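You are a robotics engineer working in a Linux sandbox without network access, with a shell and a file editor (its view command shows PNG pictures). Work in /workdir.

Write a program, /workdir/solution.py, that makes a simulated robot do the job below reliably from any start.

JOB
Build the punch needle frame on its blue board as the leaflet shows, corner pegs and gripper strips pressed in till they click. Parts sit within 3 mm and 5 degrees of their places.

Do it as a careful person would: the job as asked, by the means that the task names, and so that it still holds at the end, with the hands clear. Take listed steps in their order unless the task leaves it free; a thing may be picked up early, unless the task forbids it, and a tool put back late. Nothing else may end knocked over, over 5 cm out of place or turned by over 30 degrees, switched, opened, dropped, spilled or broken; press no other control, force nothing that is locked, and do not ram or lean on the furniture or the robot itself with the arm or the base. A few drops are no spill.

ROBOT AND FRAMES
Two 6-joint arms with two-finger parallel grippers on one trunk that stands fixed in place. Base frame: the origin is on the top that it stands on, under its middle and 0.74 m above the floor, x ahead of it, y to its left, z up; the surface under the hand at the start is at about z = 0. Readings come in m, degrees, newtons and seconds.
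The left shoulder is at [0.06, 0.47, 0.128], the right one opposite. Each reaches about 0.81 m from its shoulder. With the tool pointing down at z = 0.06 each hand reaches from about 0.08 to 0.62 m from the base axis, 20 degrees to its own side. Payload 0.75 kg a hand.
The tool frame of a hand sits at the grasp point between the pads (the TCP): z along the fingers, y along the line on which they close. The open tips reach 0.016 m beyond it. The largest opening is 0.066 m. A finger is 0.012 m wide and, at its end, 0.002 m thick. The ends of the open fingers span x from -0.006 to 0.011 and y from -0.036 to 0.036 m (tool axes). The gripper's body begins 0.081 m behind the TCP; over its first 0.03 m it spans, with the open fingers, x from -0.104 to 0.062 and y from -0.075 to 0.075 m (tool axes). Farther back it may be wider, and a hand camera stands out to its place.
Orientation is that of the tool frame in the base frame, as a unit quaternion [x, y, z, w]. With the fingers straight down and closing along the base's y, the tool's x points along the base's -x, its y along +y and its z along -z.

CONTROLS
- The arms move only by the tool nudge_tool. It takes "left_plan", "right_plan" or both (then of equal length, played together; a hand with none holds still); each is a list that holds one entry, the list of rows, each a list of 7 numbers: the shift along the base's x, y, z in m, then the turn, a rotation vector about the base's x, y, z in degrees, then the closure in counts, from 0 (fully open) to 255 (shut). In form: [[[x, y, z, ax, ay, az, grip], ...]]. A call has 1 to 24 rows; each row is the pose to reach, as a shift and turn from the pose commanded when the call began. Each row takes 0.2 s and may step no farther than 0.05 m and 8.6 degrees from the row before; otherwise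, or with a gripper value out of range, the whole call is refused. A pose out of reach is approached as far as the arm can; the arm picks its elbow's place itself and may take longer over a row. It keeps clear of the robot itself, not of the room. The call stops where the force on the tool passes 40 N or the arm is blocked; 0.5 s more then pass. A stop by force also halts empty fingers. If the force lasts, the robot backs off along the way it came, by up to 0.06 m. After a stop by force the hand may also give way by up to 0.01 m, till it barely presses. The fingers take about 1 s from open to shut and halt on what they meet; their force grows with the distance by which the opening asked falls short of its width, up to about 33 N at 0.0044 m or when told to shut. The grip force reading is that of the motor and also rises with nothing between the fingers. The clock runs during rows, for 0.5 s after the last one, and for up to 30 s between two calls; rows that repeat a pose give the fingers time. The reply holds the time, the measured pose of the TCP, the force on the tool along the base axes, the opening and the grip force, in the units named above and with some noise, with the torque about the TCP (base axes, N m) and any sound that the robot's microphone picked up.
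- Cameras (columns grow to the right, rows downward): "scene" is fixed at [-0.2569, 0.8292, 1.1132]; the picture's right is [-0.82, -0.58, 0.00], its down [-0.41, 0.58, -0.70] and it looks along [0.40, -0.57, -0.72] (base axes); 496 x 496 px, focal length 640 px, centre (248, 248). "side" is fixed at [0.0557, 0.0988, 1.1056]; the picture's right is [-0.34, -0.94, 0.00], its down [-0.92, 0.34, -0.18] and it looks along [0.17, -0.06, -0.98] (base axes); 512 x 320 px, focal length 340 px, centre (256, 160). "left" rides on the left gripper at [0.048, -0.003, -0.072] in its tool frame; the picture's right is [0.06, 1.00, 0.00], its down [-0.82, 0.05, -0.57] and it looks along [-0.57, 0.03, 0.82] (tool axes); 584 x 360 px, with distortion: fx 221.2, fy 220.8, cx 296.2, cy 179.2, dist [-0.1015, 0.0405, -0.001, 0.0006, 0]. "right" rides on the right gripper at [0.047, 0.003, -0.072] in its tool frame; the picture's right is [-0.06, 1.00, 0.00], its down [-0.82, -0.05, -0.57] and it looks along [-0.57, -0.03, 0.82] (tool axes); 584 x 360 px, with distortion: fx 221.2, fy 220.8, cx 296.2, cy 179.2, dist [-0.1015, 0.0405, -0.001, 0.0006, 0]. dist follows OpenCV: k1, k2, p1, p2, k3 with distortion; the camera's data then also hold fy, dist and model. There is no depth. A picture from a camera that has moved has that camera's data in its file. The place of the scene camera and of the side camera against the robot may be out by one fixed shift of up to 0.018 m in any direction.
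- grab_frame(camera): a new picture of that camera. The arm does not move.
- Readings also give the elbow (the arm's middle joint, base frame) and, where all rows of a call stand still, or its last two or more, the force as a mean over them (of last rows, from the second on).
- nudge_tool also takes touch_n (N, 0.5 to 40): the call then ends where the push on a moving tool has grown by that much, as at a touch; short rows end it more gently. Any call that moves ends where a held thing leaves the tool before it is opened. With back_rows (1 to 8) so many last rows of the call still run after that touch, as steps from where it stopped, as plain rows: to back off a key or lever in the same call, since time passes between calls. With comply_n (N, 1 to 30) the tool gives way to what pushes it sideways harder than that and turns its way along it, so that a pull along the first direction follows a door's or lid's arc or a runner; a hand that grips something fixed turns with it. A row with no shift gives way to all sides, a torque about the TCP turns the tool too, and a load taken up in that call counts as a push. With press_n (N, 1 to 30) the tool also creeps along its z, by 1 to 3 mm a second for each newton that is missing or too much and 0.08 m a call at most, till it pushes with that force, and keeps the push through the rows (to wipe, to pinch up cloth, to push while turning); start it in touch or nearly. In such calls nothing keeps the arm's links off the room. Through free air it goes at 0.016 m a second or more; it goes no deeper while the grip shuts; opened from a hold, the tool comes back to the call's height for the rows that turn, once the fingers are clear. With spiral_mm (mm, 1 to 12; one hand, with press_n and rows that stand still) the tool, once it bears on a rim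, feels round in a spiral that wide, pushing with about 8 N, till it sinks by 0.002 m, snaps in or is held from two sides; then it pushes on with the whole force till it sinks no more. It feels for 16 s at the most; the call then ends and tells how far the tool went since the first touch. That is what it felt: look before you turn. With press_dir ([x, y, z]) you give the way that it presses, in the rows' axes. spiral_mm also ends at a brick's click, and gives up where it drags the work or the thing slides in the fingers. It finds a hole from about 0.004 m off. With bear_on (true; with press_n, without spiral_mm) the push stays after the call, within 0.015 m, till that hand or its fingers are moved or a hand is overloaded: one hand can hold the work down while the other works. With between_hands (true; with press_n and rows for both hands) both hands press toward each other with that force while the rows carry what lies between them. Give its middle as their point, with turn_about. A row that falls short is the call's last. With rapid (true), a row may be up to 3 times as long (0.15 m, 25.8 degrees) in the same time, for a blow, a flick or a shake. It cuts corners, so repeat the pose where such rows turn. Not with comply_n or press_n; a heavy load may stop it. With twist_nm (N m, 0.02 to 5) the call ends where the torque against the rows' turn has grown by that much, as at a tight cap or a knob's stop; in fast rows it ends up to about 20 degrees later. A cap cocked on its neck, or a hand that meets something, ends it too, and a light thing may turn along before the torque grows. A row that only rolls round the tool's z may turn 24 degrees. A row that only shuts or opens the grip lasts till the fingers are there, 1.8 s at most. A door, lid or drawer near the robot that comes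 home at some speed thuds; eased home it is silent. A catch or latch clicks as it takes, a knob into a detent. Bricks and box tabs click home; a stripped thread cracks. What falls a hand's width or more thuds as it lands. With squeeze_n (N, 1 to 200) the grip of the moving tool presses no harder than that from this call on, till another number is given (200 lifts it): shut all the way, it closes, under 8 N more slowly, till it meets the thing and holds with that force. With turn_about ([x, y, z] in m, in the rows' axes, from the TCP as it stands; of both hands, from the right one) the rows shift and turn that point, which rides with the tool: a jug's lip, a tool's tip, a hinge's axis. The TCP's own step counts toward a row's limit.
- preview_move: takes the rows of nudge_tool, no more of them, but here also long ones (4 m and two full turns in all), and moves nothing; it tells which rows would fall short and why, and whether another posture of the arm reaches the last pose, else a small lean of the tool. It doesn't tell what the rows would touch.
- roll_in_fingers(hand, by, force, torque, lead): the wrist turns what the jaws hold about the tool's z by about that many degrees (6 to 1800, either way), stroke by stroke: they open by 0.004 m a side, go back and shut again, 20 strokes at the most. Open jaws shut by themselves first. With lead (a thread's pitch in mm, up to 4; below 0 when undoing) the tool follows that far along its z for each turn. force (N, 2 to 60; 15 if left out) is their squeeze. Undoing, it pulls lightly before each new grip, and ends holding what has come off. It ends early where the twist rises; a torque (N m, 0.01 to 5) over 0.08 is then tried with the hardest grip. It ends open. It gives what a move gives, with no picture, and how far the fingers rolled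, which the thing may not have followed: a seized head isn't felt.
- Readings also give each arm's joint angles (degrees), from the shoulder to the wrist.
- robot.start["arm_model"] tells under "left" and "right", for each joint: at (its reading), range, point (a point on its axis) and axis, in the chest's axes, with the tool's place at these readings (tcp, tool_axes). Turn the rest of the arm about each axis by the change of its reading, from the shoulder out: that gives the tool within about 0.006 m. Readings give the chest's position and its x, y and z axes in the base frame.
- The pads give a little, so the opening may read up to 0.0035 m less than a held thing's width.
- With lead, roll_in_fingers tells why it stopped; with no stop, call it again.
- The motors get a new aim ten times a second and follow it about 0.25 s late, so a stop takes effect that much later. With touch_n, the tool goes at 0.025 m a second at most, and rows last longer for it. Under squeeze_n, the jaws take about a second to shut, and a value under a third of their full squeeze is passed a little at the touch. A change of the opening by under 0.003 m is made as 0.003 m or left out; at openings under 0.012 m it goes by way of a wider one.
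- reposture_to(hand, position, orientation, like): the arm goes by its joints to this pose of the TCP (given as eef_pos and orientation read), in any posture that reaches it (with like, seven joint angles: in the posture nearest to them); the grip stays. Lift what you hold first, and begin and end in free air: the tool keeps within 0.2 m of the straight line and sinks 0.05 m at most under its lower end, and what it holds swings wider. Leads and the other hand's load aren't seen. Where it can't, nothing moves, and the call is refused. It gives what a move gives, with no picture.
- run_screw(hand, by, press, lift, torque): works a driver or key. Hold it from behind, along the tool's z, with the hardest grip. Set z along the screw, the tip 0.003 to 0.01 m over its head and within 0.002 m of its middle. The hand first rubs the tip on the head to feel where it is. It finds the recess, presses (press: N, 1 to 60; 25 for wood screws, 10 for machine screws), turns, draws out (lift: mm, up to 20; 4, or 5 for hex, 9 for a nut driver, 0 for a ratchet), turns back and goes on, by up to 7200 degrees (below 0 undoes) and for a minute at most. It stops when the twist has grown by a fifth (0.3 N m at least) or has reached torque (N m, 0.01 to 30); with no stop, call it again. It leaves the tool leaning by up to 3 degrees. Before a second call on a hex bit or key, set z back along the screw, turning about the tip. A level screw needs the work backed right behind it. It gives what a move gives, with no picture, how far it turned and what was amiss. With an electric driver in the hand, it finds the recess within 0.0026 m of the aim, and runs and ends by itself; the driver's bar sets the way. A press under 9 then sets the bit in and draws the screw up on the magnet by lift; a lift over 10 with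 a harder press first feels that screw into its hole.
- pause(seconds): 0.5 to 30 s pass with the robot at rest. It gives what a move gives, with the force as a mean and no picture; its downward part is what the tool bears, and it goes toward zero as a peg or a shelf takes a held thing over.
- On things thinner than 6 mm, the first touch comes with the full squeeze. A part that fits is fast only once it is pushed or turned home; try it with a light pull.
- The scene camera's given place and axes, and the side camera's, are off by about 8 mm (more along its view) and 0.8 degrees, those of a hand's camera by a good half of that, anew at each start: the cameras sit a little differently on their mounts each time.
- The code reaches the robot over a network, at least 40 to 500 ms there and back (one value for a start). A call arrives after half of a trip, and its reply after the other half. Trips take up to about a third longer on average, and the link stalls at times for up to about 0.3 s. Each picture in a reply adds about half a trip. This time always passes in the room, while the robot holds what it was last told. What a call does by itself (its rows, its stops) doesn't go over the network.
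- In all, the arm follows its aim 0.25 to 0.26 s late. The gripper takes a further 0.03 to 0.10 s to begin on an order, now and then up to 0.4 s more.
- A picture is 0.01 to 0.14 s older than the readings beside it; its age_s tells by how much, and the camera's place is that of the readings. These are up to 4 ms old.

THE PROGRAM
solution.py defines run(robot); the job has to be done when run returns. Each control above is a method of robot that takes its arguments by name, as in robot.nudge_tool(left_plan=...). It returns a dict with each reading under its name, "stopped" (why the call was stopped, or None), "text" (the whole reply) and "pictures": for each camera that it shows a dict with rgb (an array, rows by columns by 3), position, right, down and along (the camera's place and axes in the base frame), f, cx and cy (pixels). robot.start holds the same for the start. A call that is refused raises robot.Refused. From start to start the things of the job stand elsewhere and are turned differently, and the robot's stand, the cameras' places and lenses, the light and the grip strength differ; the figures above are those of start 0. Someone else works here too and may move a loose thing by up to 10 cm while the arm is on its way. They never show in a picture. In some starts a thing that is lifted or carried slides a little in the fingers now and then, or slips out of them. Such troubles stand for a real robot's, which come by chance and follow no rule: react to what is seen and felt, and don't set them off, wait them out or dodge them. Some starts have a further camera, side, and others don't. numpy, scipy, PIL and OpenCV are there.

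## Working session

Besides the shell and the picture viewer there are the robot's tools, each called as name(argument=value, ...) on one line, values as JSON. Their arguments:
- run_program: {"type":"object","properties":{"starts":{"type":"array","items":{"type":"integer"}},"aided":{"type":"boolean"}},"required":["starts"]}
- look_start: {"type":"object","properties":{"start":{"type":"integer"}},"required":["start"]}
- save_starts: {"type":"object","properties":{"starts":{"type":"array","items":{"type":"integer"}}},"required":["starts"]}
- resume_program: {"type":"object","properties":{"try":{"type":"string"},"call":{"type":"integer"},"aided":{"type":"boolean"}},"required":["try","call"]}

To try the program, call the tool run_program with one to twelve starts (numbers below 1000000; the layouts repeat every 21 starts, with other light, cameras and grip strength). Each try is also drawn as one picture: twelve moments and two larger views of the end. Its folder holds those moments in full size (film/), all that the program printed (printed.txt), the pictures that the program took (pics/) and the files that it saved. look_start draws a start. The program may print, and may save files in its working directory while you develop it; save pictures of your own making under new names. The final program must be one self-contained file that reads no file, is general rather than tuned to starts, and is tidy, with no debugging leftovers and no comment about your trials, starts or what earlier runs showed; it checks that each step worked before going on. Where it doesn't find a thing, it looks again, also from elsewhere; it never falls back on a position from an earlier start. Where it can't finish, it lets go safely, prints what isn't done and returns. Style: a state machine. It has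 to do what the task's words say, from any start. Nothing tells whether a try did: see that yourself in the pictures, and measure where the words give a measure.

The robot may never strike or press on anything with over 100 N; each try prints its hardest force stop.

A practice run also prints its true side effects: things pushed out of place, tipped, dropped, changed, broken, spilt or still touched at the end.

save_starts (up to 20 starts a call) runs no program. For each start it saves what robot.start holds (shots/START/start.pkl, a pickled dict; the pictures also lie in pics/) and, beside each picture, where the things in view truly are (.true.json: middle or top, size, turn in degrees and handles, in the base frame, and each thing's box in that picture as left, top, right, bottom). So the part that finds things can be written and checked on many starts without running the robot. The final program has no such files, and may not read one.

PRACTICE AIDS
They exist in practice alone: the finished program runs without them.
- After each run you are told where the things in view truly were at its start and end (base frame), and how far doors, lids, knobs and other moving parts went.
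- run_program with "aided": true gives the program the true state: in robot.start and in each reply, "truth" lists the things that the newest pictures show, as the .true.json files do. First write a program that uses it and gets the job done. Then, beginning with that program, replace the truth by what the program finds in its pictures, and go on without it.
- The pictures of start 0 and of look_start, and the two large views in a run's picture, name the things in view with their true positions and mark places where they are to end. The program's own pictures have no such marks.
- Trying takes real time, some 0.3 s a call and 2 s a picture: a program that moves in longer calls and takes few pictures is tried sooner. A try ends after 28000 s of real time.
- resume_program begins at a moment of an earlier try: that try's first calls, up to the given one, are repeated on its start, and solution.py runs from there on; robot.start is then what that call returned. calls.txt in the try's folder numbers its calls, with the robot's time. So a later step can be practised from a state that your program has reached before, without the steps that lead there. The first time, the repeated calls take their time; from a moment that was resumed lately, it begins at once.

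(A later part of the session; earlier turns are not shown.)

```bash
cd /workdir; cat src/f_*.py; cat dev/log.py; cat dev/s.py dev/n.sh dev/tv.py dev/tj.py
```

```text
# ------------------------------------------------------------------ finding things


class TopView:
    """Pictures laid onto a map of the bench, the steepest and nearest view counting most."""

    LOW, CELL, CELLS = np.array([-0.1, -0.76]), 0.002, (350, 740)

    def __init__(self, pictures):
        self.pictures = pictures
        self.points = np.zeros((*self.CELLS, 3), np.float32)
        self.points[..., :2] = self.LOW + self.CELL * np.moveaxis(np.indices(self.CELLS), 0, 2)

    def layers(self, heights, sources):
        """The maps of some images of each picture, taken at these heights, and where anything was seen."""
        self.points[..., 2] = heights
        sums, total = 0, np.zeros(self.CELLS, np.float32)
        for picture in self.pictures:
            local = carry(inverse(picture.camera).astype(np.float32), self.points)
            squared = (local ** 2).sum(2)
            pixels = picture.project(local)
            shown = (lookup(picture.room, pixels) > 2) & (local[..., 2] ** 2 > 0.2 * squared) & (local[..., 2] > 0)
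            weight = (shown * (squared < 0.33) * (picture.camera[2, 3] / squared / 3) ** 6).astype(np.float32)
            sums = sums + weight * np.array([lookup(image, pixels) for image in sources(picture)])
            total += weight
        return sums / np.maximum(total, 1e-9) / 255, total > 1e-4

    def kernel(self, boxes, yaw, rim):
        """Weights that sum to one inside the boxes (x0, x1, half width) and to minus one in a rim round them."""
        reach = int((max(np.hypot(max(-a, b), w) for a, b, w in boxes) + 1.5 * rim) / self.CELL) + 1
        u, v = np.tensordot(turn(-Z * yaw)[:2, :2], (np.indices((2 * reach + 1,) * 2) - reach) * self.CELL, 1)
        gap = np.min([np.maximum(np.maximum(a - u, u - b), abs(v) - w) for a, b, w in boxes], axis=0)
        inside, round_it = gap < 0, (gap > rim / 3) & (gap < rim)
        return (inside / inside.sum() - round_it / round_it.sum()).astype(np.float32)

    def peaks(self, scores, yaws, count, apart):
        """The best places as (score, x, y, yaw), given a map of scores for each yaw."""
        best, best_yaw = np.full(self.CELLS, -1, np.float32), np.zeros(self.CELLS)
        for yaw in yaws:
            score = scores(yaw)
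            best_yaw[score > best] = yaw
            best = np.maximum(best, score)
        i, j = np.nonzero(best >= cv2.dilate(best, np.ones((2 * int(apart / self.CELL) + 1,) * 2)))
        order = np.argsort(-best[i, j])[:count]
        return [(best[a, b], *self.points[a, b, :2].astype(float), best_yaw[a, b]) for a, b in zip(i[order], j[order])]

    def slide(self, layer, boxes, yaw, rim):
        return cv2.filter2D(layer.astype(np.float32), -1, self.kernel(boxes, yaw, rim), borderType=cv2.BORDER_REPLICATE)

    def shift(self, layer, by):
        move = np.float32([[1, 0, -by[1] / self.CELL], [0, 1, -by[0] / self.CELL]])
        return cv2.warpAffine(layer, move, layer.shape[::-1])


def ground(world, points, solids=()):
    """The height of the table, the board or the given flat-lying bodies under each point."""
    heights = BOARD_TOP * (abs(carry(inverse(world.board.T), points)[..., :2]) < BOARD_HALF).all(-1)
    for body in solids:
        local = carry(inverse(body.T), points)[..., :2]
        for box in body.shape.boxes:
            top = carry(body.T, (box[:3] + box[3:]) / 2)[2] + (box[5] - box[2]) / 2
            heights = np.maximum(heights, top * ((local > box[:2]) & (local < box[3:5])).all(-1))
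    return heights


def resting(world, kind, x, y, yaw, solids=()):
    """The pose in which a part comes to rest there: a peg on its side, the others right way up."""
    shape, way = SHAPES[kind], turn(Z * yaw) @ X
    if kind == "peg":
        floor = ground(world, np.array([x, y, 0]) + way * HEAD_LENGTH / 2, solids)
        return flat(x, y, floor + HEAD_RADIUS, yaw) @ pose(R=turn(Y * np.pi / 2))
    along = np.linspace(-1, 1, 40) * shape.high[0]
    floor = ground(world, np.array([x, y, 0]) + np.outer(along, way), solids)
    slopes = (floor[None, 20:] - floor[:20, None]) / (along[None, 20:] - along[:20, None])
    middles = floor[:20, None] - slopes * along[:20, None]
    best = np.unravel_index(middles.argmax(), middles.shape)
    return flat(x, y, middles[best] + shape.high[2], yaw) @ pose(R=turn(-Y * np.arctan(slopes[best])))


def find_board(world, pictures):
    top = TopView(pictures)
    (felt, wood), seen = top.layers(BOARD_TOP, lambda p: p.chances[[FELT, WOOD]])
    outline = [(-FELT_HALF[0], FELT_HALF[0], FELT_HALF[1])]
    score, x, y, yaw = top.peaks(lambda a: top.slide(np.where(seen, felt, 0.4), outline, a, 0.05), np.arange(-24, 25, 3) * DEG, 1, 0.01)[0]
    if score < 0.3:
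        return False

    def rack_likeness(T):
        near = (abs(carry(inverse(T), top.points) - RACK_CENTRE)[..., :2] < RACK_HALF[:2] + (-0.02, 0.015)).all(-1)
        return wood[near].mean()

    T = max((flat(x, y, 0, yaw), flat(x, y, 0, yaw + np.pi)), key=lambda T: rack_likeness(T) + 0.15 * T[0, 0])
    world.put(world.board, T, six((0.015, 0.02, 0), (0, 0, 0.03)))
    return True


def lock_on_board(world, pictures):
    """Starts from each of the clearest pictures of one camera in turn, and keeps the fit that most edges agree with."""

    def support(picture):
        match = world.match(picture, world.board)
        return match.count * match.quality ** 3 if match else 0

    ranked = sorted(pictures, key=support, reverse=True)
    before, outcomes = world.save(), []
    for first in range(3):
        world.restore(before)
        for picture in ranked[first:] + ranked[:first]:
            world.observe(picture)
        outcomes.append((sum(map(support, pictures)), world.save()))
    world.restore(max(outcomes, key=lambda outcome: outcome[0])[1])


def hole_likeness(picture):
    """Dark spots in light wood."""
    bright = picture.tone.sum(2)
    around = cv2.morphologyEx(bright, cv2.MORPH_CLOSE, cv2.getStructuringElement(cv2.MORPH_ELLIPSE, (15, 15)))
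    wooden = cv2.morphologyEx(picture.chances[WOOD], cv2.MORPH_CLOSE, np.ones((13, 13)))
    return np.clip((1 - bright / around - 0.15) * 3, 0, 1) * wooden


def peg_guesses(world, top, solids):
    (brown,), _ = top.layers(ground(world, top.points, solids) + 0.008, lambda p: [p.chances[BROWN]])
    outline = [(0, HEAD_LENGTH, HEAD_RADIUS), (-SHANK_LENGTH, 0, SHANK_RADIUS)]
    places = [[world.board.T @ pose(RACK_CENTRE + ((i - 1.5) * RACK_PITCH, 0, RACK_HALF[2]))] for i in range(4)]
    for bar, end in itertools.product(solids, (SHORT_NOTCH, -SHORT_NOTCH)):
        if bar.kind == "short bar" and bar.placed:
            places.append([bar.T @ pose((end, 0, BAR_HEIGHT / 2 + proud)) for proud in (0, 0.005, 0.01, 0.015)])
    for score, x, y, yaw in top.peaks(lambda a: top.slide(brown, outline, a, 0.007), np.arange(0, 360, 15) * DEG, 10, 0.008):
        if score > 0.2:
            lying = resting(world, "peg", x, y, yaw, solids)
            head = carry(lying, Z * HEAD_LENGTH / 2)
            places.append([pose(head, turn(Z * a * DEG)) @ pose(-head) @ lying for a in (0, 45, -45, 90, -90, 135, -135, 180)]
                          + [pose(head + Z * (HEAD_LENGTH - HEAD_RADIUS), DOWN)])
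    return places


def guesses(world, pictures, kind):
    """Likely places of parts of one kind, each as a list of poses to choose from."""
    top, shape = TopView(pictures), SHAPES[kind]
    solids = [b for b in world.bodies if b.T is not None and not b.holder and b.kind in ("board", "long bar", "short bar")]
    if kind == "peg":
        return peg_guesses(world, top, solids)
    heights = ground(world, top.points) + 0.013 if "bar" in kind else ground(world, top.points, solids) + 0.008
    outline = [(shape.low[0], shape.high[0], shape.high[1])]
    (colour, holes), seen = top.layers(heights, lambda p: [p.chances[shape.stuff], hole_likeness(p) if kind == "long bar" else p.room * 0])
    if kind == "long bar":
        rack = (abs(carry(inverse(world.board.T), top.points) - RACK_CENTRE)[..., :2] < RACK_HALF[:2] + 0.008).all(-1)
        colour = np.where(seen & ~rack & world.on_felt(top.points, 0.004), colour, 0.1)
        holes = cv2.dilate(np.where(rack, 0, holes).astype(np.float32), np.ones((5, 5)))

    def scores(yaw):
        score = top.slide(colour, outline, yaw, 0.012)
        if kind == "long bar":
            half = turn(Z * yaw)[:2, 0] * LONG_NOTCH
            score += 0.6 * np.minimum(top.shift(holes, half), top.shift(holes, -half))
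        return score

    def poses(x, y, yaw):
        low, high = resting(world, kind, x, y, yaw), resting(world, kind, x, y, yaw, solids)
        levels = [low] if np.allclose(low, high) else [low, high] if "bar" in kind else [high, shifted(high, -Z * GROOVE_DEPTH), low]
        return [T @ pose(R=turn(X * roll * DEG)) for roll in ((0, 90, -90, 180) if "bar" in kind else (0,)) for T in levels]

    return [poses(*place) for score, *place in top.peaks(scores, np.arange(0, 180, 3) * DEG, 6, 0.012) if score > 0.2]


def put_to_test(world, pictures, part, T):
    """Fits a guess to the pictures that show it best; gives how well it fits, and the better pose."""
    screens = world.screens(part)

    def worth(picture):
        local = carry(inverse(picture.camera) @ T, part.shape.corners * 0.8)
        return (picture.room_at(local) > 3).mean() ** 2 / norm(local.mean(0)) ** 2

    cover = np.diag((six(0.002, (0.08, 0.08, 0.25)) if part.kind == "peg" else six((0.004, 0.004, 0.002), (0.04, 0.04, 0.04))) ** 2)
    qualities = []
    for picture in sorted(pictures, key=worth, reverse=True)[:4]:
        outline = Outline(picture, picture.camera, part.shape, T, screens)
        if outline.count >= 10 and len(qualities) < 3:
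            match = outline.fit(cover, world.rng)
            qualities.append(match.quality)
            if match.quality > 0.5:
                T, cover = nudged(T, match.step), np.linalg.inv(np.linalg.inv(cover) + match.information) + np.diag(six(0.0007, 0.005) ** 2)
            elif len(qualities) == 2 and max(qualities) < 0.5:
                break
    return (np.mean(sorted(qualities)[-2:]) if qualities else 0), T


def find_parts(world, pictures):
    """Looks in the pictures for the parts whose places aren't known."""
    for kind in KIT:
        lost = [part for part in world.parts if part.kind == kind and part.T is None]
        found = []
        for poses in guesses(world, pictures, kind) if lost else []:
            tests = []
            for T in poses:
                quality, T = put_to_test(world, pictures, lost[0], T)
                tests.append((quality - 0.04 * bool(tests), T))
                if quality > SURE:
                    break
            found.append(max(tests, key=lambda test: test[0]))
        for quality, T in sorted(found, key=lambda test: -test[0]):
            core = carry(T, np.linspace(0.6 * SHAPES[kind].low, 0.6 * SHAPES[kind].high, 5) * (Z if kind == "peg" else X))
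            taken = any(other.shape.distance(carry(inverse(world.locate(other)[0]), core)).mean() < 0.002
                        for other in world.parts if other.kind == kind and other.T is not None)
            if lost and quality > GOOD and not taken:
                part = lost.pop()
                world.put(part, T, six(0.0015, 0.12 if kind == "peg" else 0.025))
                part.pins_known = False

# ---- dev only
import pickle, time, os, sys, io
np.set_printoptions(suppress=True,precision=2,linewidth=200)
class LogRobot:
    def __init__(s, robot):
        s.r=robot; s.start=robot.start; s.Refused=robot.Refused; s.n=0; s.f=open('log.pkl','wb'); s.put('start',{},robot.start)
    def put(s,name,kw,r):
        r=dict(r)
        if r.get('pictures'): r['pictures']={k:{a:b for a,b in p.items() if a!='rgb'} for k,p in r['pictures'].items()}
        pickle.dump((s.n,name,kw,r),s.f); s.f.flush()
    def __getattr__(s,name):
        def f(**kw):
            s.n+=1
            r=getattr(s.r,name)(**kw); s.put(name,kw,r)
            for p in (r.get('pictures') or {}).values(): p['n']=s.n
            if 'out of reach' in r.get('text',''): note('  !',r['text'][r['text'].find('out of reach')+44:][:90].split('\n')[0])
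            if r.get('stopped') or r.get('heard'): note('  !',name,r.get('heard',''),(r.get('stopped') or '')[:90])
            return r
        return f
ROBOT_LOG=[None]
def note(*a):
    with open('notes.txt','a') as f: print(ROBOT_LOG[0].n if ROBOT_LOG[0] else '',*a,file=f)
def _by_name(n): return globals()[n]
class Dumper(pickle.Pickler):
    def persistent_id(s,o):
        if isinstance(o,type) and globals().get(o.__name__) is o and o.__module__==Dumper.__module__: return o.__name__
        if isinstance(o,LogRobot): return 'ROBOT'
        if isinstance(o,Palette): return 'PALETTE'
        if isinstance(o,Picture): return 'NONE'
class Loader(pickle.Unpickler):
    def persistent_load(s,n): return ROBOT_LOG[0] if n=='ROBOT' else s.palette if n=='PALETTE' else None if n=='NONE' else globals()[n]
def snapshot(job,tag=''):
    os.makedirs('snap',exist_ok=True)
    with open(f'snap/{ROBOT_LOG[0].n}.pkl','wb') as f: Dumper(f).dump((job,job.palette.felts))
def load_snapshot(path):
    L=Loader(open(path,'rb'));L.palette=Palette();job,L.palette.felts=L.load();return job
_observe=World.observe
def _logged(s,pic):
    _observe(s,pic)
    if ROBOT_LOG[0] and not hasattr(pic,'logged'):
        pic.logged=1
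        note('  look',pic.hand[0],' '.join(f"{s.bodies.index(b)}{'h' if b.holder else ''}:{m.quality:.2f}" for b,m in pic.matches.items()))
        with open('looks.pkl','ab') as f: pickle.dump((ROBOT_LOG[0].n,pic.hand,[(s.bodies.index(b),m.pixels.astype('f4'),m.agrees,m.quality) for b,m in pic.matches.items()],[None if b.T is None else s.locate(b)[0] for b in s.bodies],pic.camera),f)
World.observe=_logged
def begin(robot):
    robot=ROBOT_LOG[0]=LogRobot(robot)
    if robot.start['t']>0:
        path=open('/workdir/resume.txt').read().strip();job=load_snapshot(path);robot.n=int(os.path.basename(path)[:-4])
        note('resumed',path,[norm(h.arm.T[:3,3]-robot.start[h.name+'_eef_pos']).round(4) for h in job.hands.values()] if 'left_eef_pos' in robot.start else '')
        return job
    return Job(robot)
"""s.py RUNPREFIX: one-line story of each try"""
import sys,glob,re
for d in sorted(x for p in sys.argv[1:] for x in glob.glob(f'/workdir/runs/{p}*')):
    o=[];st=int(d.split('start')[1])
    for l in open(d+'/notes.txt'):
        w=l.split()
        if len(w)<2: continue
        n,k=w[0],w[1]
        if k in('PICK','SET_DOWN','HAND_OVER'): o.append({'PICK':f'|{n}:','SET_DOWN':'S','HAND_OVER':'H'}[k]+(w[2][1:]+w[3][1].upper() if k=='PICK' else ''))
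        elif k=='FIT': o.append('F')
        elif k in('ADJUST','NUDGE','PRESS','CHECK','SEARCH'): o.append(k.lower()+w[2])
        elif k=='sink' and w[2]=='False': o.append('x')
        elif k=='push': o.append('+' if w[2]=='True' else '-')
        elif k=='SETBACK': o.append(f'\n     <{n} '+' '.join(w[2:])[:70]+'>')
        elif k=='!' and 'passed its limit' in l: o.append('!'+re.search(r'at (\d+) N',l+' at 0 N').group(1))
        elif k=='!' and ('thud' in l or 'crack' in l): o.append('THUD')
        elif k=='END': o.append(f'END {n} cpu{w[3]}')
        elif k=='Traceback': o.append('CRASH')
        elif k=='find_parts' and '[]' not in l: o.append('lost'+l[l.index('['):l.index(']')+1].replace(' ',''))
    print(d.split('/')[-1],f'L{st%21}',' '.join(o))
#!/bin/bash
# n.sh RUN [FROM TO [all]] : notes
d=$(ls -d /workdir/runs/$1* | head -1)
awk -v a=${2:-0} -v e=${3:-99999} '$1+0>=a && $1+0<=e' $d/notes.txt | if [ "$4" = all ]; then cat; else grep -vE "  look|settle|frame $|frame 1:[^:]*$"; fi | sed 's/ t=[0-9]*//; s/  */ /g' | cut -c1-170
"""tv.py run n0 n1 word.. : truth vs estimates"""
from util import *
r,a,b=sys.argv[1],int(sys.argv[2]),int(sys.argv[3]);K={l[0]:l for l in readlog(r,'looks.pkl')}
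KI={'long frame bar':(1,2),'short frame bar':(3,4),'long gripper strip':(5,6),'short gripper strip':(7,8),'corner peg':(9,10,11,12)}
want=[int(x) for x in sys.argv[4:]]
for n,name,kw,x in readlog(r):
    if a<=n<=b and name=='grab_frame' and n in K:
        o=[]
        for t in x.get('truth',[]):
            if t['name'] in KI:
                c=lambda T:(T[:3,3]-(.0035*T[:3,2] if 'peg' in t['name'] else 0))
                C=[(np.linalg.norm(c(K[n][3][i])-t['centre']),i) for i in KI[t['name']] if K[n][3][i] is not None]
                if C and min(C)[1] in want:
                    i=min(C)[1];T=K[n][3][i];o.append((i,f"p{i} {(np.array(t['centre'])*1e3).astype(int)} y{t['yaw']:.0f} t{t['tilt']} est {(c(T)*1e3).round(1)} y{np.degrees(np.arctan2(T[1,0],T[0,0])):.1f} t{np.degrees(np.arccos(min(1,T[2,2]))):.1f}"))
        print(n,' | '.join(s for i,s in sorted(o)))
    elif a<=n<=b and '-f' in os.environ.get('F','') and 'left_ft_force' in x: print('   ',n,name,x['left_eef_pos'],x['left_ft_force'],x.get('stopped'))
"""tj.py run n0 n1 [hand] : per call reading, force, truth of the nearest part"""
from util import *
r,a,b=sys.argv[1],int(sys.argv[2]),int(sys.argv[3]);h=sys.argv[4] if len(sys.argv)>4 else 'left'
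for n,name,kw,x in readlog(r):
    if a<=n<=b and h+'_eef_pos' in x:
        p=np.array(x[h+'_eef_pos']);T=sorted((t for t in x.get('truth',[]) if 'yaw' in t and 'board' not in t['name']),key=lambda t:np.linalg.norm(t['centre']-p))[:1]
        rows=kw.get(h+'_plan',[[]])[0]
        print(n,name[:5],len(rows),(np.array(rows[-1][:3])*1e3).round(1) if rows else '',(p*1e3).round(1),'F',np.round(x[h+'_ft_force']).astype(int),'w%.1f'%(x[h+'_grip_width']*1e3),*[f"{(np.array(t['centre'])*1e3).round().astype(int)} y{t['yaw']:.0f} t{t['tilt']}" for t in T],x.get('heard') or '')
```

```bash
cd /workdir; cat src/g_*.py
```

```text
# ------------------------------------------------------------------ planning

CARRY_HEIGHT, HOVER, RUN_UP = 0.062, 0.045, 0.005
HALF_TURN = pose(R=turn(Z * np.pi))
CAMERA_PLACE, SIGHT = np.array([0.047, 0, -0.071]), turn(-Y * 16 * DEG) @ Z
FINGER_LEVELS = np.array([0, 3, 6, 10, 14, 19, 25, 32, 42, 55]) / 1000
PALM = np.array([*itertools.product((-0.035, 0.03), (-0.075, 0.075), (-0.081, -0.111)),
                 *itertools.product((-0.104, -0.05, 0.062), (-0.03, 0.03), (-0.081, -0.111, -0.16)),
                 *itertools.product((0.035, 0.065), (-0.022, 0.022), (-0.066,))])


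def finger_points(opening):
    back, along, out, side = np.meshgrid(FINGER_LEVELS, np.linspace(0, 1, 4), (0, 1), (1, -1))
    x = -0.0014 - 0.367 * back + along * (0.0098 + 0.567 * back)
    return np.stack([x, side * (opening / 2 + out * (0.002 + 0.438 * back)), FINGER_TIP[2] - back], -1).reshape(-1, 3)


def hand_points(opening):
    return np.vstack([finger_points(opening), PALM])


def backed(T, distance):
    return shifted(T, -distance * T[:3, 2])


def other_hand(hand):
    return HANDS[1 - HANDS.index(hand)]


@dataclass
class Grasp:
    """The tool's pose in a part's frame, and the part's width between the pads."""
    tool: np.ndarray
    width: float
    cost: float = 0.0


def tips_at(point, R):
    return pose(point, R) @ pose(-FINGER_TIP)


def side_up(T):
    """The quarter turns about a bar's or a strip's length that bring its z to the face that lies up."""
    return pose(R=turn(X * np.pi / 2 * round(np.arctan2(-T[2, 1], T[2, 2]) / (np.pi / 2))))


def beam_grasps(part, up, at_end=False):
    """Grasps across a bar or a strip from the face `up`. A short strip is best held with both its ends in view."""
    length, width, height = abs(up[:3, :3].T @ part.shape.high)
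    depth, fuss = (0.015, 40) if "bar" in part.kind else (0.005, 70)
    best = np.array((0.042, -0.042) if at_end else 0.012 * (part.kind == "short strip"))
    return [Grasp(up @ flat(0, 0, 0, flip) @ tips_at((-offset, 0, height - depth), turn(Y * pitch * DEG) @ DOWN), 2 * width,
                  abs(offset - best).min() * fuss + abs(pitch) / 20)
            for offset in np.array([-60, -42, -24, -12, 0, 12, 24, 42, 60]) / 1000 if abs(offset) < length - 0.012
            for flip in (0, np.pi) for pitch in (0, 15, -15, 30, -30)]


PEG_LYING = pose(R=turn(Y * np.pi / 2))
PEG_DEPTHS = ((0.0048, 0.0), (0.0028, 1.5))


def shank_grasps():
    """Grasps of a lying peg by its shank, with its head free on the camera's side."""
    return [Grasp(inverse(PEG_LYING) @ pose(R=turn(X * roll * DEG)) @ tips_at((-0.010, 0, -depth), turn(Z * np.pi) @ DOWN),
                  2 * SHANK_RADIUS, abs(roll) / 25 + cost) for roll in (0, 10, -10, 20, -20) for depth, cost in PEG_DEPTHS]


def lying_peg_grasps():
    """Any grasps of a lying peg: across its head, across its shank or from end to end."""
    places = ((HEAD_LENGTH / 2, 0, 2 * HEAD_RADIUS), (-0.010, 0, 2 * SHANK_RADIUS), (-0.015, 0, 2 * SHANK_RADIUS),
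              ((HEAD_LENGTH - SHANK_LENGTH) / 2, np.pi / 2, HEAD_LENGTH + SHANK_LENGTH))
    return [Grasp(inverse(PEG_LYING) @ pose((along, 0, 0), turn(X * roll * DEG) @ turn(Z * (yaw + flip))) @
                  tips_at(-depth * Z, turn(Y * pitch * DEG) @ DOWN), width, (abs(pitch) + abs(roll)) / 25 + 0.3 * bool(yaw) + cost)
            for along, yaw, width in places for flip in (0, np.pi) for depth, cost in PEG_DEPTHS
            for pitch in ((0,) if yaw else (0, 20, -20, 35, -35)) for roll in ((0, 15, -15, 30, -30) if yaw else (0, 20, -20))]


def upright_peg_grasps(head_up=True, pitches=(0,)):
    """Grasps of a peg from the end that is up."""
    end, width = (pose(0.0035 * Z), 2 * HEAD_RADIUS) if head_up else (pose(-0.009 * Z, DOWN), 2 * SHANK_RADIUS)
    return [Grasp(end @ tips_at((0, 0, 0), turn(Z * yaw * DEG) @ turn(Y * pitch * DEG) @ DOWN), width)
            for yaw in range(0, 360, 45) for pitch in pitches]


def any_grasps(part):
    """Grasps for moving a part as it lies."""
    if part.kind != "peg":
        return beam_grasps(part, side_up(part.T))
    return lying_peg_grasps() if abs(part.T[2, 2]) < 0.9 else upright_peg_grasps(part.T[2, 2] > 0, (40, -40))


def fingertip_presses(part):
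    """Poses of the shut fingers on the middle of a part's top."""
    return [Grasp(tips_at(Z * part.shape.high[2], turn(Z * yaw * DEG) @ DOWN), 0.0) for yaw in range(0, 360, 45)]


def end_pushes(part, way):
    """Poses of the shut fingers with one of their edges a little short of a bar's end, to push it that way along its x."""
    start, (root, far, near, outer, shoulder) = part.shape.high * (-way, 0, 1) - way * RUN_UP * X, finger_lines(0, 0)
    return [Grasp(pose(start, turn(Z * np.pi * (way * side > 0)) @ DOWN) @ pose(-tip - (tip - top) * 0.012 / (top - tip)[2]), 0.0, cost)
            for side, tip, top, cost in ((1, near, shoulder, 0.0), (-1, far, root, 0.5))]


@dataclass
class Move:
    """A way to take a part, to set it down or to look at it."""
    cost: float = np.inf
    hand: str = None
    grasp: Grasp = None
    opening: float = None
    goal: np.ndarray = None

    def __bool__(self):
        return bool(np.isfinite(self.cost))


class Planner:
    """Chooses grasps and places that the arms reach and that leave the fingers room."""

    def __init__(self, world):
        self.world, self.failures = world, {hand: [] for hand in HANDS}

    def posture(self, hand, T):
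        errors = self.world.errors[hand]
        return self.world.chains[hand].inverse(shifted(T, -errors[BASE][:3])) - errors[OFFSET]

    def awkwardness(self, hand, *poses):
        """The cost of being near a joint's limit, of being stretched out, and of poses that the arm has failed to reach."""
        postures = np.array([self.posture(hand, T) for T in poses])
        margin = joint_margin(postures)
        if margin < 0:
            return np.inf
        failures = sum(any(norm(T[:3, 3] - F[:3, 3]) < 0.03 and np.sum(T[:3, :3] * F[:3, :3]) > 2.9 for T in poses) for F in self.failures[hand])
        return max(0, 1 - margin / 0.25) ** 2 + (max(0, 48 * DEG - postures[:, 2].min()) / (15 * DEG)) ** 2 + 2 * failures

    def robot_gap(self, points):
        """From each point to the mast and the arms' feet."""
        height, gaps = points[..., 2], [norm(points[..., :2], axis=-1) - 0.045]
        for chain in self.world.chains.values():
            away = norm(points[..., :2] - chain.shoulder[:2], axis=-1)
            gaps.append(away - np.interp(height, (0.02, 0.03, 0.08, 0.1, 0.14, 0.2), (0.105, 0.08, 0.08, 0.095, 0.095, 0.07)))
        return np.min(gaps, axis=0)

    def scenery_gap(self, points):
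        """From each point to the zones of the leaflet behind the board and of the cloths beyond its ends."""
        if self.world.board.T is None:
            return np.ones(points.shape[:-1])
        u, v, height = np.moveaxis(carry(inverse(self.world.board.T), points), -1, 0)
        leaflet = np.maximum(BOARD_HALF[0] + 0.035 + 0.35 * height - u, abs(points[..., 1]) - 0.37)
        cloths = np.maximum.reduce([BOARD_HALF[1] + 0.05 - abs(v), abs(u) - 0.12, height - np.where(v > 0, 0.1, 0.06)])
        return np.minimum(leaflet, cloths)

    def fixture_gap(self, points):
        return np.minimum(self.robot_gap(points), self.scenery_gap(points))

    def part_gap(self, points, ignore, reach=0.03):
        """From each point to the rack and to the parts that lie about, as far as `reach`."""
        gap = np.full(len(points), reach)
        for body in self.world.bodies:
            if body.T is not None and not body.holder and body is not ignore:
                local = carry(inverse(body.T), points)
                near = ((local > body.shape.low - reach) & (local < body.shape.high + reach)).all(1)
                if near.any():
                    gap[near] = np.minimum(gap[near], body.shape.distance(local[near]))
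        return gap

    def strain(self, hand, T, width, part):
        """What speaks against the hand standing at T round a part, and the opening that leaves most room."""
        cost = self.awkwardness(hand, T, backed(T, HOVER))
        if not np.isfinite(cost):
            return cost, None
        room, opening = -1, None
        for spare in (0.009, 0.006, 0.004, 0.003, 0.002):
            if spare > room:
                points = carry(T, hand_points(width + 2 * spare))
                floor = (points[:, 2] - ground(self.world, points)).min()
                gap = min(spare, self.part_gap(points, part, 0.01).min(), 3 * floor)
                if gap > room:
                    room, opening = gap, width + 2 * spare
        to_robot, to_scenery = self.robot_gap(points).min(), self.scenery_gap(points).min()
        if room < 0.0008 or to_robot < -0.01 or to_scenery < -0.05:
            return np.inf, None
        return cost + (0.003 / room) ** 2 + (max(0, 0.015 - to_robot) / 0.007) ** 2 + (max(0, 0.015 - to_scenery) / 0.015) ** 2, opening

    def best_place(self, hand, part, grasp, goals, bound=np.inf):
        """The best of the goals, each a cost and a pose of the part, for a part held in that grasp."""
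        best = Move()
        if part.kind == "peg":
            grasp = replace(grasp, tool=inverse(hanging(inverse(grasp.tool), Z)))
        for cost, goal in sorted(goals, key=lambda g: g[0]):
            if cost < min(best.cost, bound):
                strain, opening = self.strain(hand, goal @ grasp.tool, grasp.width, part)
                if cost + strain < best.cost:
                    best = Move(cost + strain, hand, grasp, opening, goal)
        return best

    def best_pick(self, hands, part, grasps, goals=None):
        """The best hand and grasp for taking a part, with a view to the goals."""
        best = Move()
        for grasp, hand in itertools.product(sorted(grasps, key=lambda g: g.cost), hands):
            if grasp.cost < best.cost:
                cost, opening = self.strain(hand, part.T @ grasp.tool, grasp.width, part)
                cost += grasp.cost + 1.5 * sum(np.allclose(grasp.tool, tool) for tool in part.failed_grasps)
                if goals is not None and cost < best.cost:
                    cost += self.best_place(hand, part, grasp, goals, best.cost - cost).cost
                if cost < best.cost:
                    best = Move(cost, hand, grasp, opening)
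        return best

    def best_view(self, target, distance, facing=Z):
        """The best hand and pose for looking at the target from about that side."""
        best = Move()
        for aside, yaw, pitch, roll in itertools.product((0 * Z, X, -X, Y, -Y, Z), range(0, 360, 30), (16, 0, -15, -30, 30), (0, 20, -20)):
            way, R = unit(facing + 0.4 * aside), turn(Z * yaw * DEG) @ turn(Y * pitch * DEG) @ turn(X * roll * DEG) @ DOWN
            off_sight = (-way @ R - SIGHT) / (0.2, 0.6, 0.4)
            cost = norm(aside) + off_sight @ off_sight + abs(roll) / 50
            for hand in HANDS if cost < min(best.cost, 3) else ():
                T = pose(target + way * distance - R @ CAMERA_PLACE, R)
                total = cost + self.awkwardness(hand, T)
                if total < best.cost:
                    points = carry(T, hand_points(FULL_OPENING))
                    if points[:, 2].min() > 0.045 and self.fixture_gap(points).min() > 0.01:
                        best = Move(total, hand, goal=T)
        return best

    def best_meeting(self, part, grasps):
        """Where the other hand can best take a held part, with both tools leaning alike toward each other."""
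        giver, taker, held, best = part.holder, other_hand(part.holder), inverse(part.T), Move()
        points = hand_points(0.03)
        for grasp in sorted(grasps, key=lambda g: g.cost):
            palms = norm(carry(held, PALM)[:, None] - carry(grasp.tool, points), axis=2).min()
            fingers = norm(carry(held, finger_points(part.width))[:, None]
                           - carry(grasp.tool, np.vstack([finger_points(grasp.width + spare) for spare in (0, 0.016)])), axis=2).min()
            base = grasp.cost + (0.03 / palms) ** 4 + (0.006 / fingers) ** 4
            if base > min(best.cost, 12):
                continue
            down, across = unit(held[:3, 2] + grasp.tool[:3, 2]), unit(held[:3, 2] - grasp.tool[:3, 2])
            toward = Y * np.sign(self.world.chains[taker].shoulder[1])
            square = np.c_[toward, np.cross(-Z, toward), -Z] @ np.array([across, np.cross(down, across), down])
            lowest = np.vstack([carry(held, points), carry(grasp.tool, points), part.shape.corners])
            for x, y, yaw, lean in itertools.product((0.24, 0.29, 0.34), (-0.07, 0), (0, 25, -25), (0, 15, -15, -30)):
                cost = base + abs(yaw) / 100 + abs(lean) / 100 + 2 * abs(y + 0.07)
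                if cost < best.cost:
                    R = turn(Z * yaw * DEG) @ turn(Y * lean * DEG) @ square
                    T = pose((x, y, CARRY_HEIGHT + 0.01 - (lowest @ R[2]).min()), R)
                    cost += self.awkwardness(giver, T @ held, backed(T @ held, HOVER))
                    cost += self.awkwardness(taker, T @ grasp.tool, backed(T @ grasp.tool, HOVER))
                    if cost < best.cost:
                        best = Move(cost, taker, grasp, grasp.width + 0.016, T)
        return best

    def spots(self, part, hands, site, count=8):
        """Free level places, away from the frame's site and in reach of the hands, as (cost, x, y, yaw)."""
        cell, low = 0.005, np.array([0.0, -0.6])
        grid = np.dstack([*(low[:, None, None] + cell * np.indices((110, 250))), np.full((110, 250), 0.012)])
        edge = (abs(carry(inverse(self.world.board.T), grid)[..., :2]) - BOARD_HALF).max(-1)
        to_site = (abs(carry(inverse(site), grid)[..., :2]) - SITE_HALF).max(-1)
        free = np.minimum.reduce([self.part_gap(grid.reshape(-1, 3), part, 0.05).reshape(edge.shape),
                                  self.fixture_gap(grid), to_site, abs(edge) + 0.014])
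        centres = grid[::3, ::3, :2].reshape(-1, 2)
        costs = np.where(edge[::3, ::3].ravel() < 0, 0.0, 4.0 if part.kind == "long bar" else 0.6)
        costs += norm(centres - self.world.locate(part)[0][:2, 3], axis=1) + np.maximum(centres[:, 0] - 0.38, 0) * 20
        for hand in hands:
            radius = norm(centres - self.world.chains[hand].shoulder[:2], axis=1)
            costs += np.where((radius > 0.2) & (radius < 0.56), (np.maximum(radius - 0.45, 0) / 0.12) ** 2, np.inf)
        length, width = (SHANK_LENGTH, HEAD_RADIUS) if part.kind == "peg" else part.shape.high[:2]
        found = []
        for yaw in np.arange(0, 180, 15) * DEG:
            points = centres[:, None] + np.outer(np.linspace(-length, length, 15), turn(Z * yaw)[:2, 0])
            gaps = lookup(free.astype(np.float32), ((points - low) / cell)[..., ::-1]) - width
            room = np.minimum(gaps.min(1) * 1.6, gaps[:, 5:10].min(1))
            level = np.ptp(lookup(np.sign(edge).astype(np.float32), ((points - low) / cell)[..., ::-1]), axis=1) == 0
            total = np.where(level & (room > 0.014), costs + (0.02 / np.clip(room, 0.014, 0.035)) ** 2, np.inf)
            found.append((total.min(), *centres[total.argmin()], yaw))
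        return [spot for spot in sorted(found)[:count] if np.isfinite(spot[0])]
```

```bash
cd /workdir; cp -r src /tmp/src_bak5; python3 dev/s.py 034; ls runs | tail -8
```

```text
034_start105 L0 |50:2L F |107:1L F |154:3L F nudges3 nudges3 |248:4L F nudges2 |323:12R H F + |399:9R H F + |483:10R H F x x x x + |620:11R S |646:11R H F x + |749:5R S |772:5L F x x x x x x x x 
     <925 the long strip didn't find its way in> F x x x x x x x x 
     <1060 the long strip didn't find its way in> F x x x x x x x x 
     <1210 the long strip didn't find its way in> F x x x x x x x x 
     <1352 the long strip didn't find its way in> F x x x x x x x x 
     <1516 the long strip didn't find its way in> S |1531:5L F - presss8 + |1598:6R S |1627:6L F - presss9 + |1706:7R F - presss11 + |1782:8R S |1806:8L F x - presss10 + END 1901 cpu80
034_start108 L3 |50:1L F |98:3L 
     <113 the short bar slipped out of the left hand> searchp3 |123:3L S |152:2L F 
     <172 the long bar slipped out of the left hand> searchp2 |181:2L F |230:3L F nudges3 |301:4L F nudges2 |375:12R 
     <380 the peg is not where it was> checkp12 |388:10R H F + |467:12R H F + |544:11R H S 
     <603 the peg is not where it was> checkp11 |614:11R 
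     <624 the peg is not where it was> checkp11 |631:9R H F + |706:11R H F + |792:6R S |819:6L F - presss9 + |893:5R S |922:5L F - presss8 + |1001:7R F - presss11 + |1077:8R S |1105:8L F - presss10 + END 1192 cpu65
034_start110 L5 |50:2L S |80:1L F |132:3L S |158:2L F |207:3L F nudges3 |276:4L F nudges2 |344:9R H S 
     <397 the peg is not where it was> checkp9 |402:11R H F + |472:10R H F + |545:12R H S 
     <601 the peg is not where it was> checkp12 |610:9R 
     <616 the peg is not where it was> checkp9 |625:9R H F x + checkp12 |710:12R 
     <717 the peg is not where it was> checkp12 |725:12R 
     <731 the peg is not where it was> checkp12 |739:12R 
     <745 the peg is not where it was> checkp12 |753:12R 
     <759 the peg is not where it was> checkp12 |767:12R 
     <773 the peg is not where it was> checkp12 |781:12R 
     <787 the peg is not where it was> checkp12 |795:12R 
     <801 the peg is not where it was> checkp12 |809:12R 
     <827 the fingers missed the peg> |831:12R 
     <835 the peg is not where it was> checkp12 |842:12R 
     <848 the peg is not where it was> END 850 cpu58
034_start112 L7 |50:1L F |103:2L F |157:3L F 
     <201 the short bar didn't go between the walls of the notches> F 
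     <228 the short bar didn't go between the walls of the notches> F nudges2 |286:4L F 
     <327 the short bar didn't go between the walls of the notches> F nudges3 |384:12R H F x + |466:9R H F + |538:10R H F + |610:11R H F + |691:6R S |717:6L F - presss9 + |793:5R F - |849:5L S |878:5L F x x x - presss8 + |997:7R F - presss11 + |1077:8R S |1101:8L F x - presss10 + END 1205 cpu60
033_start105
033_start106
033_start108
033_start110
034_start105
034_start108
034_start110
034_start112
```

```bash
cd /workdir; for r in 105 108 112; do echo == $r; d=$(ls -d runs/034*start$r); grep -E "FIT s(8|9|10|11)|sink|push|PRESS|frame .* (8|9|10|11):" $d/notes.txt | awk '/FIT s(8|9)/{f=1} f' | sed 's/ t=[0-9]*//; s/  */ /g' | cut -c1-120 | head -${N:-40}; done
```

```text
== 105
793 FIT s8 p5 [left c0.8 o32 g[ 0.9 -0. 1.6] at[0.22 0.14 0.03]]
810 sink False [[0.6, -0.8, -1.5], [-0.5, -0.9, -2.5]] F[-2. 5. 5.] (5)
825 sink False [[0.7, -0.6, -1.6], [-0.1, -0.6, -2.7]] F[-3. 4. 12.] (9)
839 sink False [[-0.1, -1.8, -0.9], [0.2, -1.8, -3.3]] F[-3. 8. 13.] (8)
860 sink False [[-0.7, 0.5, -1.0], [-0.2, 0.5, -2.5]] F[-2. 4. 14.] (15)
872 sink False [[-0.4, -1.2, -0.7], [-0.2, -1.1, -3.2]] F[-4. 9. 13.] (6)
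886 sink False [[0.2, -0.1, -1.1], [-0.2, -0.1, -3.1]] F[-2. 2. 14.] (8)
903 sink False [[0.0, 0.1, -1.0], [-0.7, 0.1, -3.1]] F[-2. 5. 14.] (11)
922 sink False [[-0.1, 0.3, -1.0], [-0.4, 0.3, -2.5]] F[-3. 4. 16.] (13)
930 FIT s8 p5 [left c4.2 o32 g[-1.1 -0. -0.5] at[0.23 0.14 0.03]]
948 sink False [[0.3, -3.1, -1.7], [1.3, -3.1, 1.0]] F[-4. 3. 15.] (6)
969 sink False [[0.1, 0.3, -0.6], [-0.2, 0.3, -3.4]] F[-1. 2. 16.] (15)
982 sink False [[-0.4, -1.6, -1.0], [0.1, -1.6, -3.0]] F[-2. 5. 12.] (7)
994 sink False [[-0.2, -0.4, -0.7], [0.5, -0.4, -2.8]] F[-4. 7. 13.] (6)
1011 sink False [[-0.3, -0.1, -0.2], [0.1, -0.0, -2.7]] F[-3. 4. 14.] (11)
1032 sink False [[-1.0, -0.6, -0.8], [-0.3, -0.6, -3.1]] F[-1. 2. 16.] (15)
1044 sink False [[-0.5, -1.2, -0.4], [-0.1, -1.1, -3.2]] F[-3. 8. 13.] (6)
1057 sink False [[-0.5, -1.3, -0.8], [0.0, -1.3, -2.5]] F[-1. 2. 12.] (7)
1065 FIT s8 p5 [left c5.7 o32 g[ 0.2 0. -0.6] at[0.23 0.14 0.03]]
1092 sink False [[0.2, -0.3, -0.5], [0.6, -0.3, -2.6]] F[-2. 2. 12.] (15)
1112 sink False [[0.2, 0.5, -0.5], [-0.1, 0.5, -2.0]] F[-3. 4. 15.] (14)
1124 sink False [[-0.2, -1.4, -0.9], [-0.2, -1.4, -2.5]] F[-3. 6. 13.] (6)
1138 sink False [[0.0, 0.3, -0.6], [-0.1, 0.3, -2.8]] F[-3. 4. 14.] (8)
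1150 sink False [[0.0, -0.9, -0.3], [-0.0, -0.9, -3.0]] F[-3. 6. 12.] (6)
1169 sink False [[0.2, -1.0, -1.1], [0.2, -1.0, -2.7]] F[-2. 2. 12.] (13)
1190 sink False [[0.3, -0.7, -0.9], [0.7, -0.6, -2.5]] F[-4. 7. 12.] (15)
1207 sink False [[0.0, -0.8, -0.9], [-0.4, -0.8, -2.7]] F[-0. 0. 17.] (11)
1215 FIT s8 p5 [left c10.1 o32 g[ 0.1 0.1 -0.9] at[0.23 0.14 0.03]]
1237 sink False [[-0.0, -0.4, -0.6], [0.2, -0.4, -2.5]] F[-2. 6. 13.] (10)
1248 sink False [[0.0, 0.4, -0.2], [-0.5, 0.4, -2.2]] F[-1. 1. 15.] (5)
1266 sink False [[-0.2, -0.6, -0.1], [-0.1, -0.6, -2.5]] F[-1. 2. 16.] (12)
1282 sink False [[0.5, -0.1, -0.2], [0.2, -0.1, -2.7]] F[-3. 5. 13.] (10)
1294 sink False [[-0.3, -1.1, -0.5], [-0.1, -1.1, -2.5]] F[-2. 6. 13.] (6)
1313 sink False [[0.1, -1.3, -0.8], [0.2, -1.3, -2.6]] F[-3. 6. 13.] (13)
1328 sink False [[0.3, -0.7, -0.1], [0.5, -0.7, -2.9]] F[-3. 5. 14.] (9)
1349 sink False [[-0.4, -1.3, -0.5], [-0.2, -1.3, -2.9]] F[-3. 7. 13.] (15)
1357 FIT s8 p5 [left c10.4 o32 g[ 0.1 0.1 -0.9] at[0.23 0.13 0.03]]
1376 sink False [[-0.2, 0.7, -0.5], [-0.4, 0.7, -2.4]] F[-2. 5. 14.] (7)
1394 sink False [[-0.0, 1.0, -0.8], [-0.7, 0.9, -2.3]] F[-2. 6. 12.] (12)
1415 sink False [[-0.4, -0.1, -0.4], [0.0, -0.1, -2.9]] F[-2. 4. 15.] (15)
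== 108
837 FIT s9 p6 [left c1.1 o32 g[-0.2 -0.1 1.1] at[0.38 0.17 0.03]]
862 sink True [[-0.5, 0.7, -2.3], [0.1, 0.8, -4.2]] F[0. 1. 5.] (13)
865 push False -0.1/8/1 -0.3/15/1 0.2/-2/1 drift [ 0.4 -0.4]
873 frame 1:[1. 0.5 0.3] 9:[0.5 0.6 2.2]
873 PRESS s9
889 push True -2.2/7/1 -0.2/11/3 -0.2/19/1 0.0/22/1 -0.7/19/3 0.1/-1/2 drift [-0.3 0.2]
893 frame 1:[1. 0.5 0.3] 9:[0. 0. 0.1]C
943 FIT s8 p5 [left c0.7 o32 g[-0.8 -0.1 1.7] at[0.22 0.17 0.03]]
960 sink True [[0.5, -1.3, -1.7], [0.6, -1.2, -4.1]] F[-2. 4. 4.] (5)
963 push False -0.3/10/1 -0.4/18/3 0.3/-0/3 drift [0.7 0.1]
971 frame 1:[1.7 4.3 2.7] 8:[0.4 0.5 2.3]
971 PRESS s8
989 push True -0.1/13/2 -0.1/19/3 -0.1/22/3 -1.0/26/3 0.2/-0/2 drift [-0.1 0. ]
993 frame 1:[1.2 3.1 4. ] 8:[0. 0.3 0.1]C
1019 FIT s11 p7 [right c5.7 o32 g[-11.8 -0.1 0.5] at[0.3 0.07 0.03]]
1044 sink True [[0.1, -0.8, -5.3], [0.1, -0.5, -2.9]] F[ 1. 5. 10.] (12)
1047 push False -0.2/11/9 0.1/6/6 0.2/-3/2 drift [-1.1 -0.7]
1056 frame 1:[0.3 0.7 0.1] 11:[0.6 0.4 2.1]
1056 PRESS s11
1073 push True -0.4/12/1 -0.1/18/2 -0.1/19/0 -0.1/22/1 -1.2/27/3 0.1/2/4 drift [0.1 0.5]
1077 frame 1:[0.2 0.8 0. ] 11:[0. 0.2 0. ]C
1127 FIT s10 p8 [left c0.3 o32 g[-12.1 -0. 3.6] at[0.3 0.27 0.03]]
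1149 sink True [[-0.4, 0.7, -2.2], [-0.4, 0.8, -4.0]] F[-1. 1. 10.] (10)
1152 push False -0.2/15/1 -0.7/18/1 0.5/2/3 drift [ 0.4 -0.5]
1162 frame 1:[0.3 0.3 0.2] 10:[0.1 0.3 2. ]
1162 PRESS s10
1180 push True -0.2/18/1 -0.1/20/0 -0.2/13/3 -0.5/-2/0 drift [-0.3 -0.1]
1184 frame 1:[0.3 0.2 0.2] 10:[0.2 0.3 0.1]C
== 112
738 FIT s9 p6 [left c0.5 o32 g[ 0.9 -0. 2.2] at[0.37 0.13 0.03]]
760 sink True [[0.2, 1.1, -4.5], [0.2, 1.1, -3.1]] F[ 1. -1. 4.] (8)
763 push False -0.3/10/2 -0.1/14/5 0.3/1/1 drift [0.2 0.3]
771 frame 1:[1.4 0.2 0.2] 9:[0.4 0.6 2. ]
771 PRESS s9
789 push True -0.1/14/2 -0.1/16/3 -0.1/18/1 -0.9/24/2 0.5/4/2 drift [0. 0.6]
793 frame 1:[1.4 0.2 0.3] 9:[0. 0.1 0.1]C
812 FIT s8 p5 [right c2.4 o32 g[ 1.6 -0. 1.8] at[0.21 0.13 0.03]]
836 sink True [[0.5, -1.2, -2.6], [0.4, -1.2, -2.1]] F[-3. -9. 0.] (13)
839 push False -0.9/8/11 0.0/10/13 0.1/-2/1 drift [ 0.2 -1.1]
892 FIT s8 p5 [left c1.1 o32 g[-0.1 -0. 1. ] at[0.21 0.13 0.03]]
918 sink False [[-0.4, 3.8, -0.4], [0.1, 3.8, -2.7]] F[-2. 4. 8.] (14)
930 sink False [[1.1, -2.7, 0.9], [0.8, -2.6, -2.5]] F[-4. 8. 14.] (6)
945 sink False [[-0.3, 1.9, -2.6], [0.0, 1.9, -1.0]] F[-0. 3. 15.] (9)
960 sink True [[-0.4, 3.1, -0.7], [0.3, 3.1, -3.7]] F[-0. 2. 17.] (9)
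963 push False 0.1/12/0 -0.1/19/3 0.4/2/1 drift [ 0.2 -0.4]
971 frame 1:[0.7 0.2 0.3] 8:[1.6 0.6 1.8]
971 PRESS s8
986 push True -0.4/10/1 -0.2/17/3 -0.1/20/1 -0.9/24/2 0.4/-0/2 drift [-0.3 -0.2]
990 frame 1:[0.4 0.3 0.3] 8:[0.3 0.4 0. ]C
1014 FIT s11 p7 [right c1.9 o32 g[-12.1 -0. 0.4] at[0.29 0.03 0.03]]
1040 sink True [[-0.3, -0.7, -4.1], [-0.3, -0.6, -1.8]] F[-4. -8. 1.] (13)
1043 push False -0.2/5/2 -0.2/7/9 4.8/0/1 drift [-0.2 -0.1]
1053 frame 1:[0. 0.3 0.3] 11:[0.4 0. 1.6]
1053 PRESS s11
1073 push True -3.0/9/4 -0.1/15/5 -0.1/17/3 0.0/21/3 -0.9/22/6 0.4/2/1 drift [-0.3 -0.2]
1077 frame 1:[0. 0.3 0.3] 11:[0.1 0.2 0.5]C
1121 FIT s10 p8 [left c0.5 o32 g[-11.2 -0.1 2.5] at[0.29 0.23 0.03]]
1149 sink False [[6.1, -1.7, -0.7], [6.1, -1.3, -1.1]] F[-5. 4. 15.] (15)
1163 sink True [[-1.8, 0.4, -2.5], [-1.8, 0.7, -3.4]] F[-0. 1. 7.] (8)
1166 push False -0.1/10/1 -0.7/18/2 0.4/5/2 drift [ 0.5 -0.2]
1176 frame 1:[0.3 0.1 0.2] 10:[0.2 0.4 2. ]
1176 PRESS s10
1193 push True -0.3/12/1 -0.2/18/0 -0.2/22/1 -0.8/24/2 0.5/-1/3 drift [-0. 0.3]
1197 frame 1:[0.3 0.1 0.2] 10:[0.4 0.3 0.2]C
```

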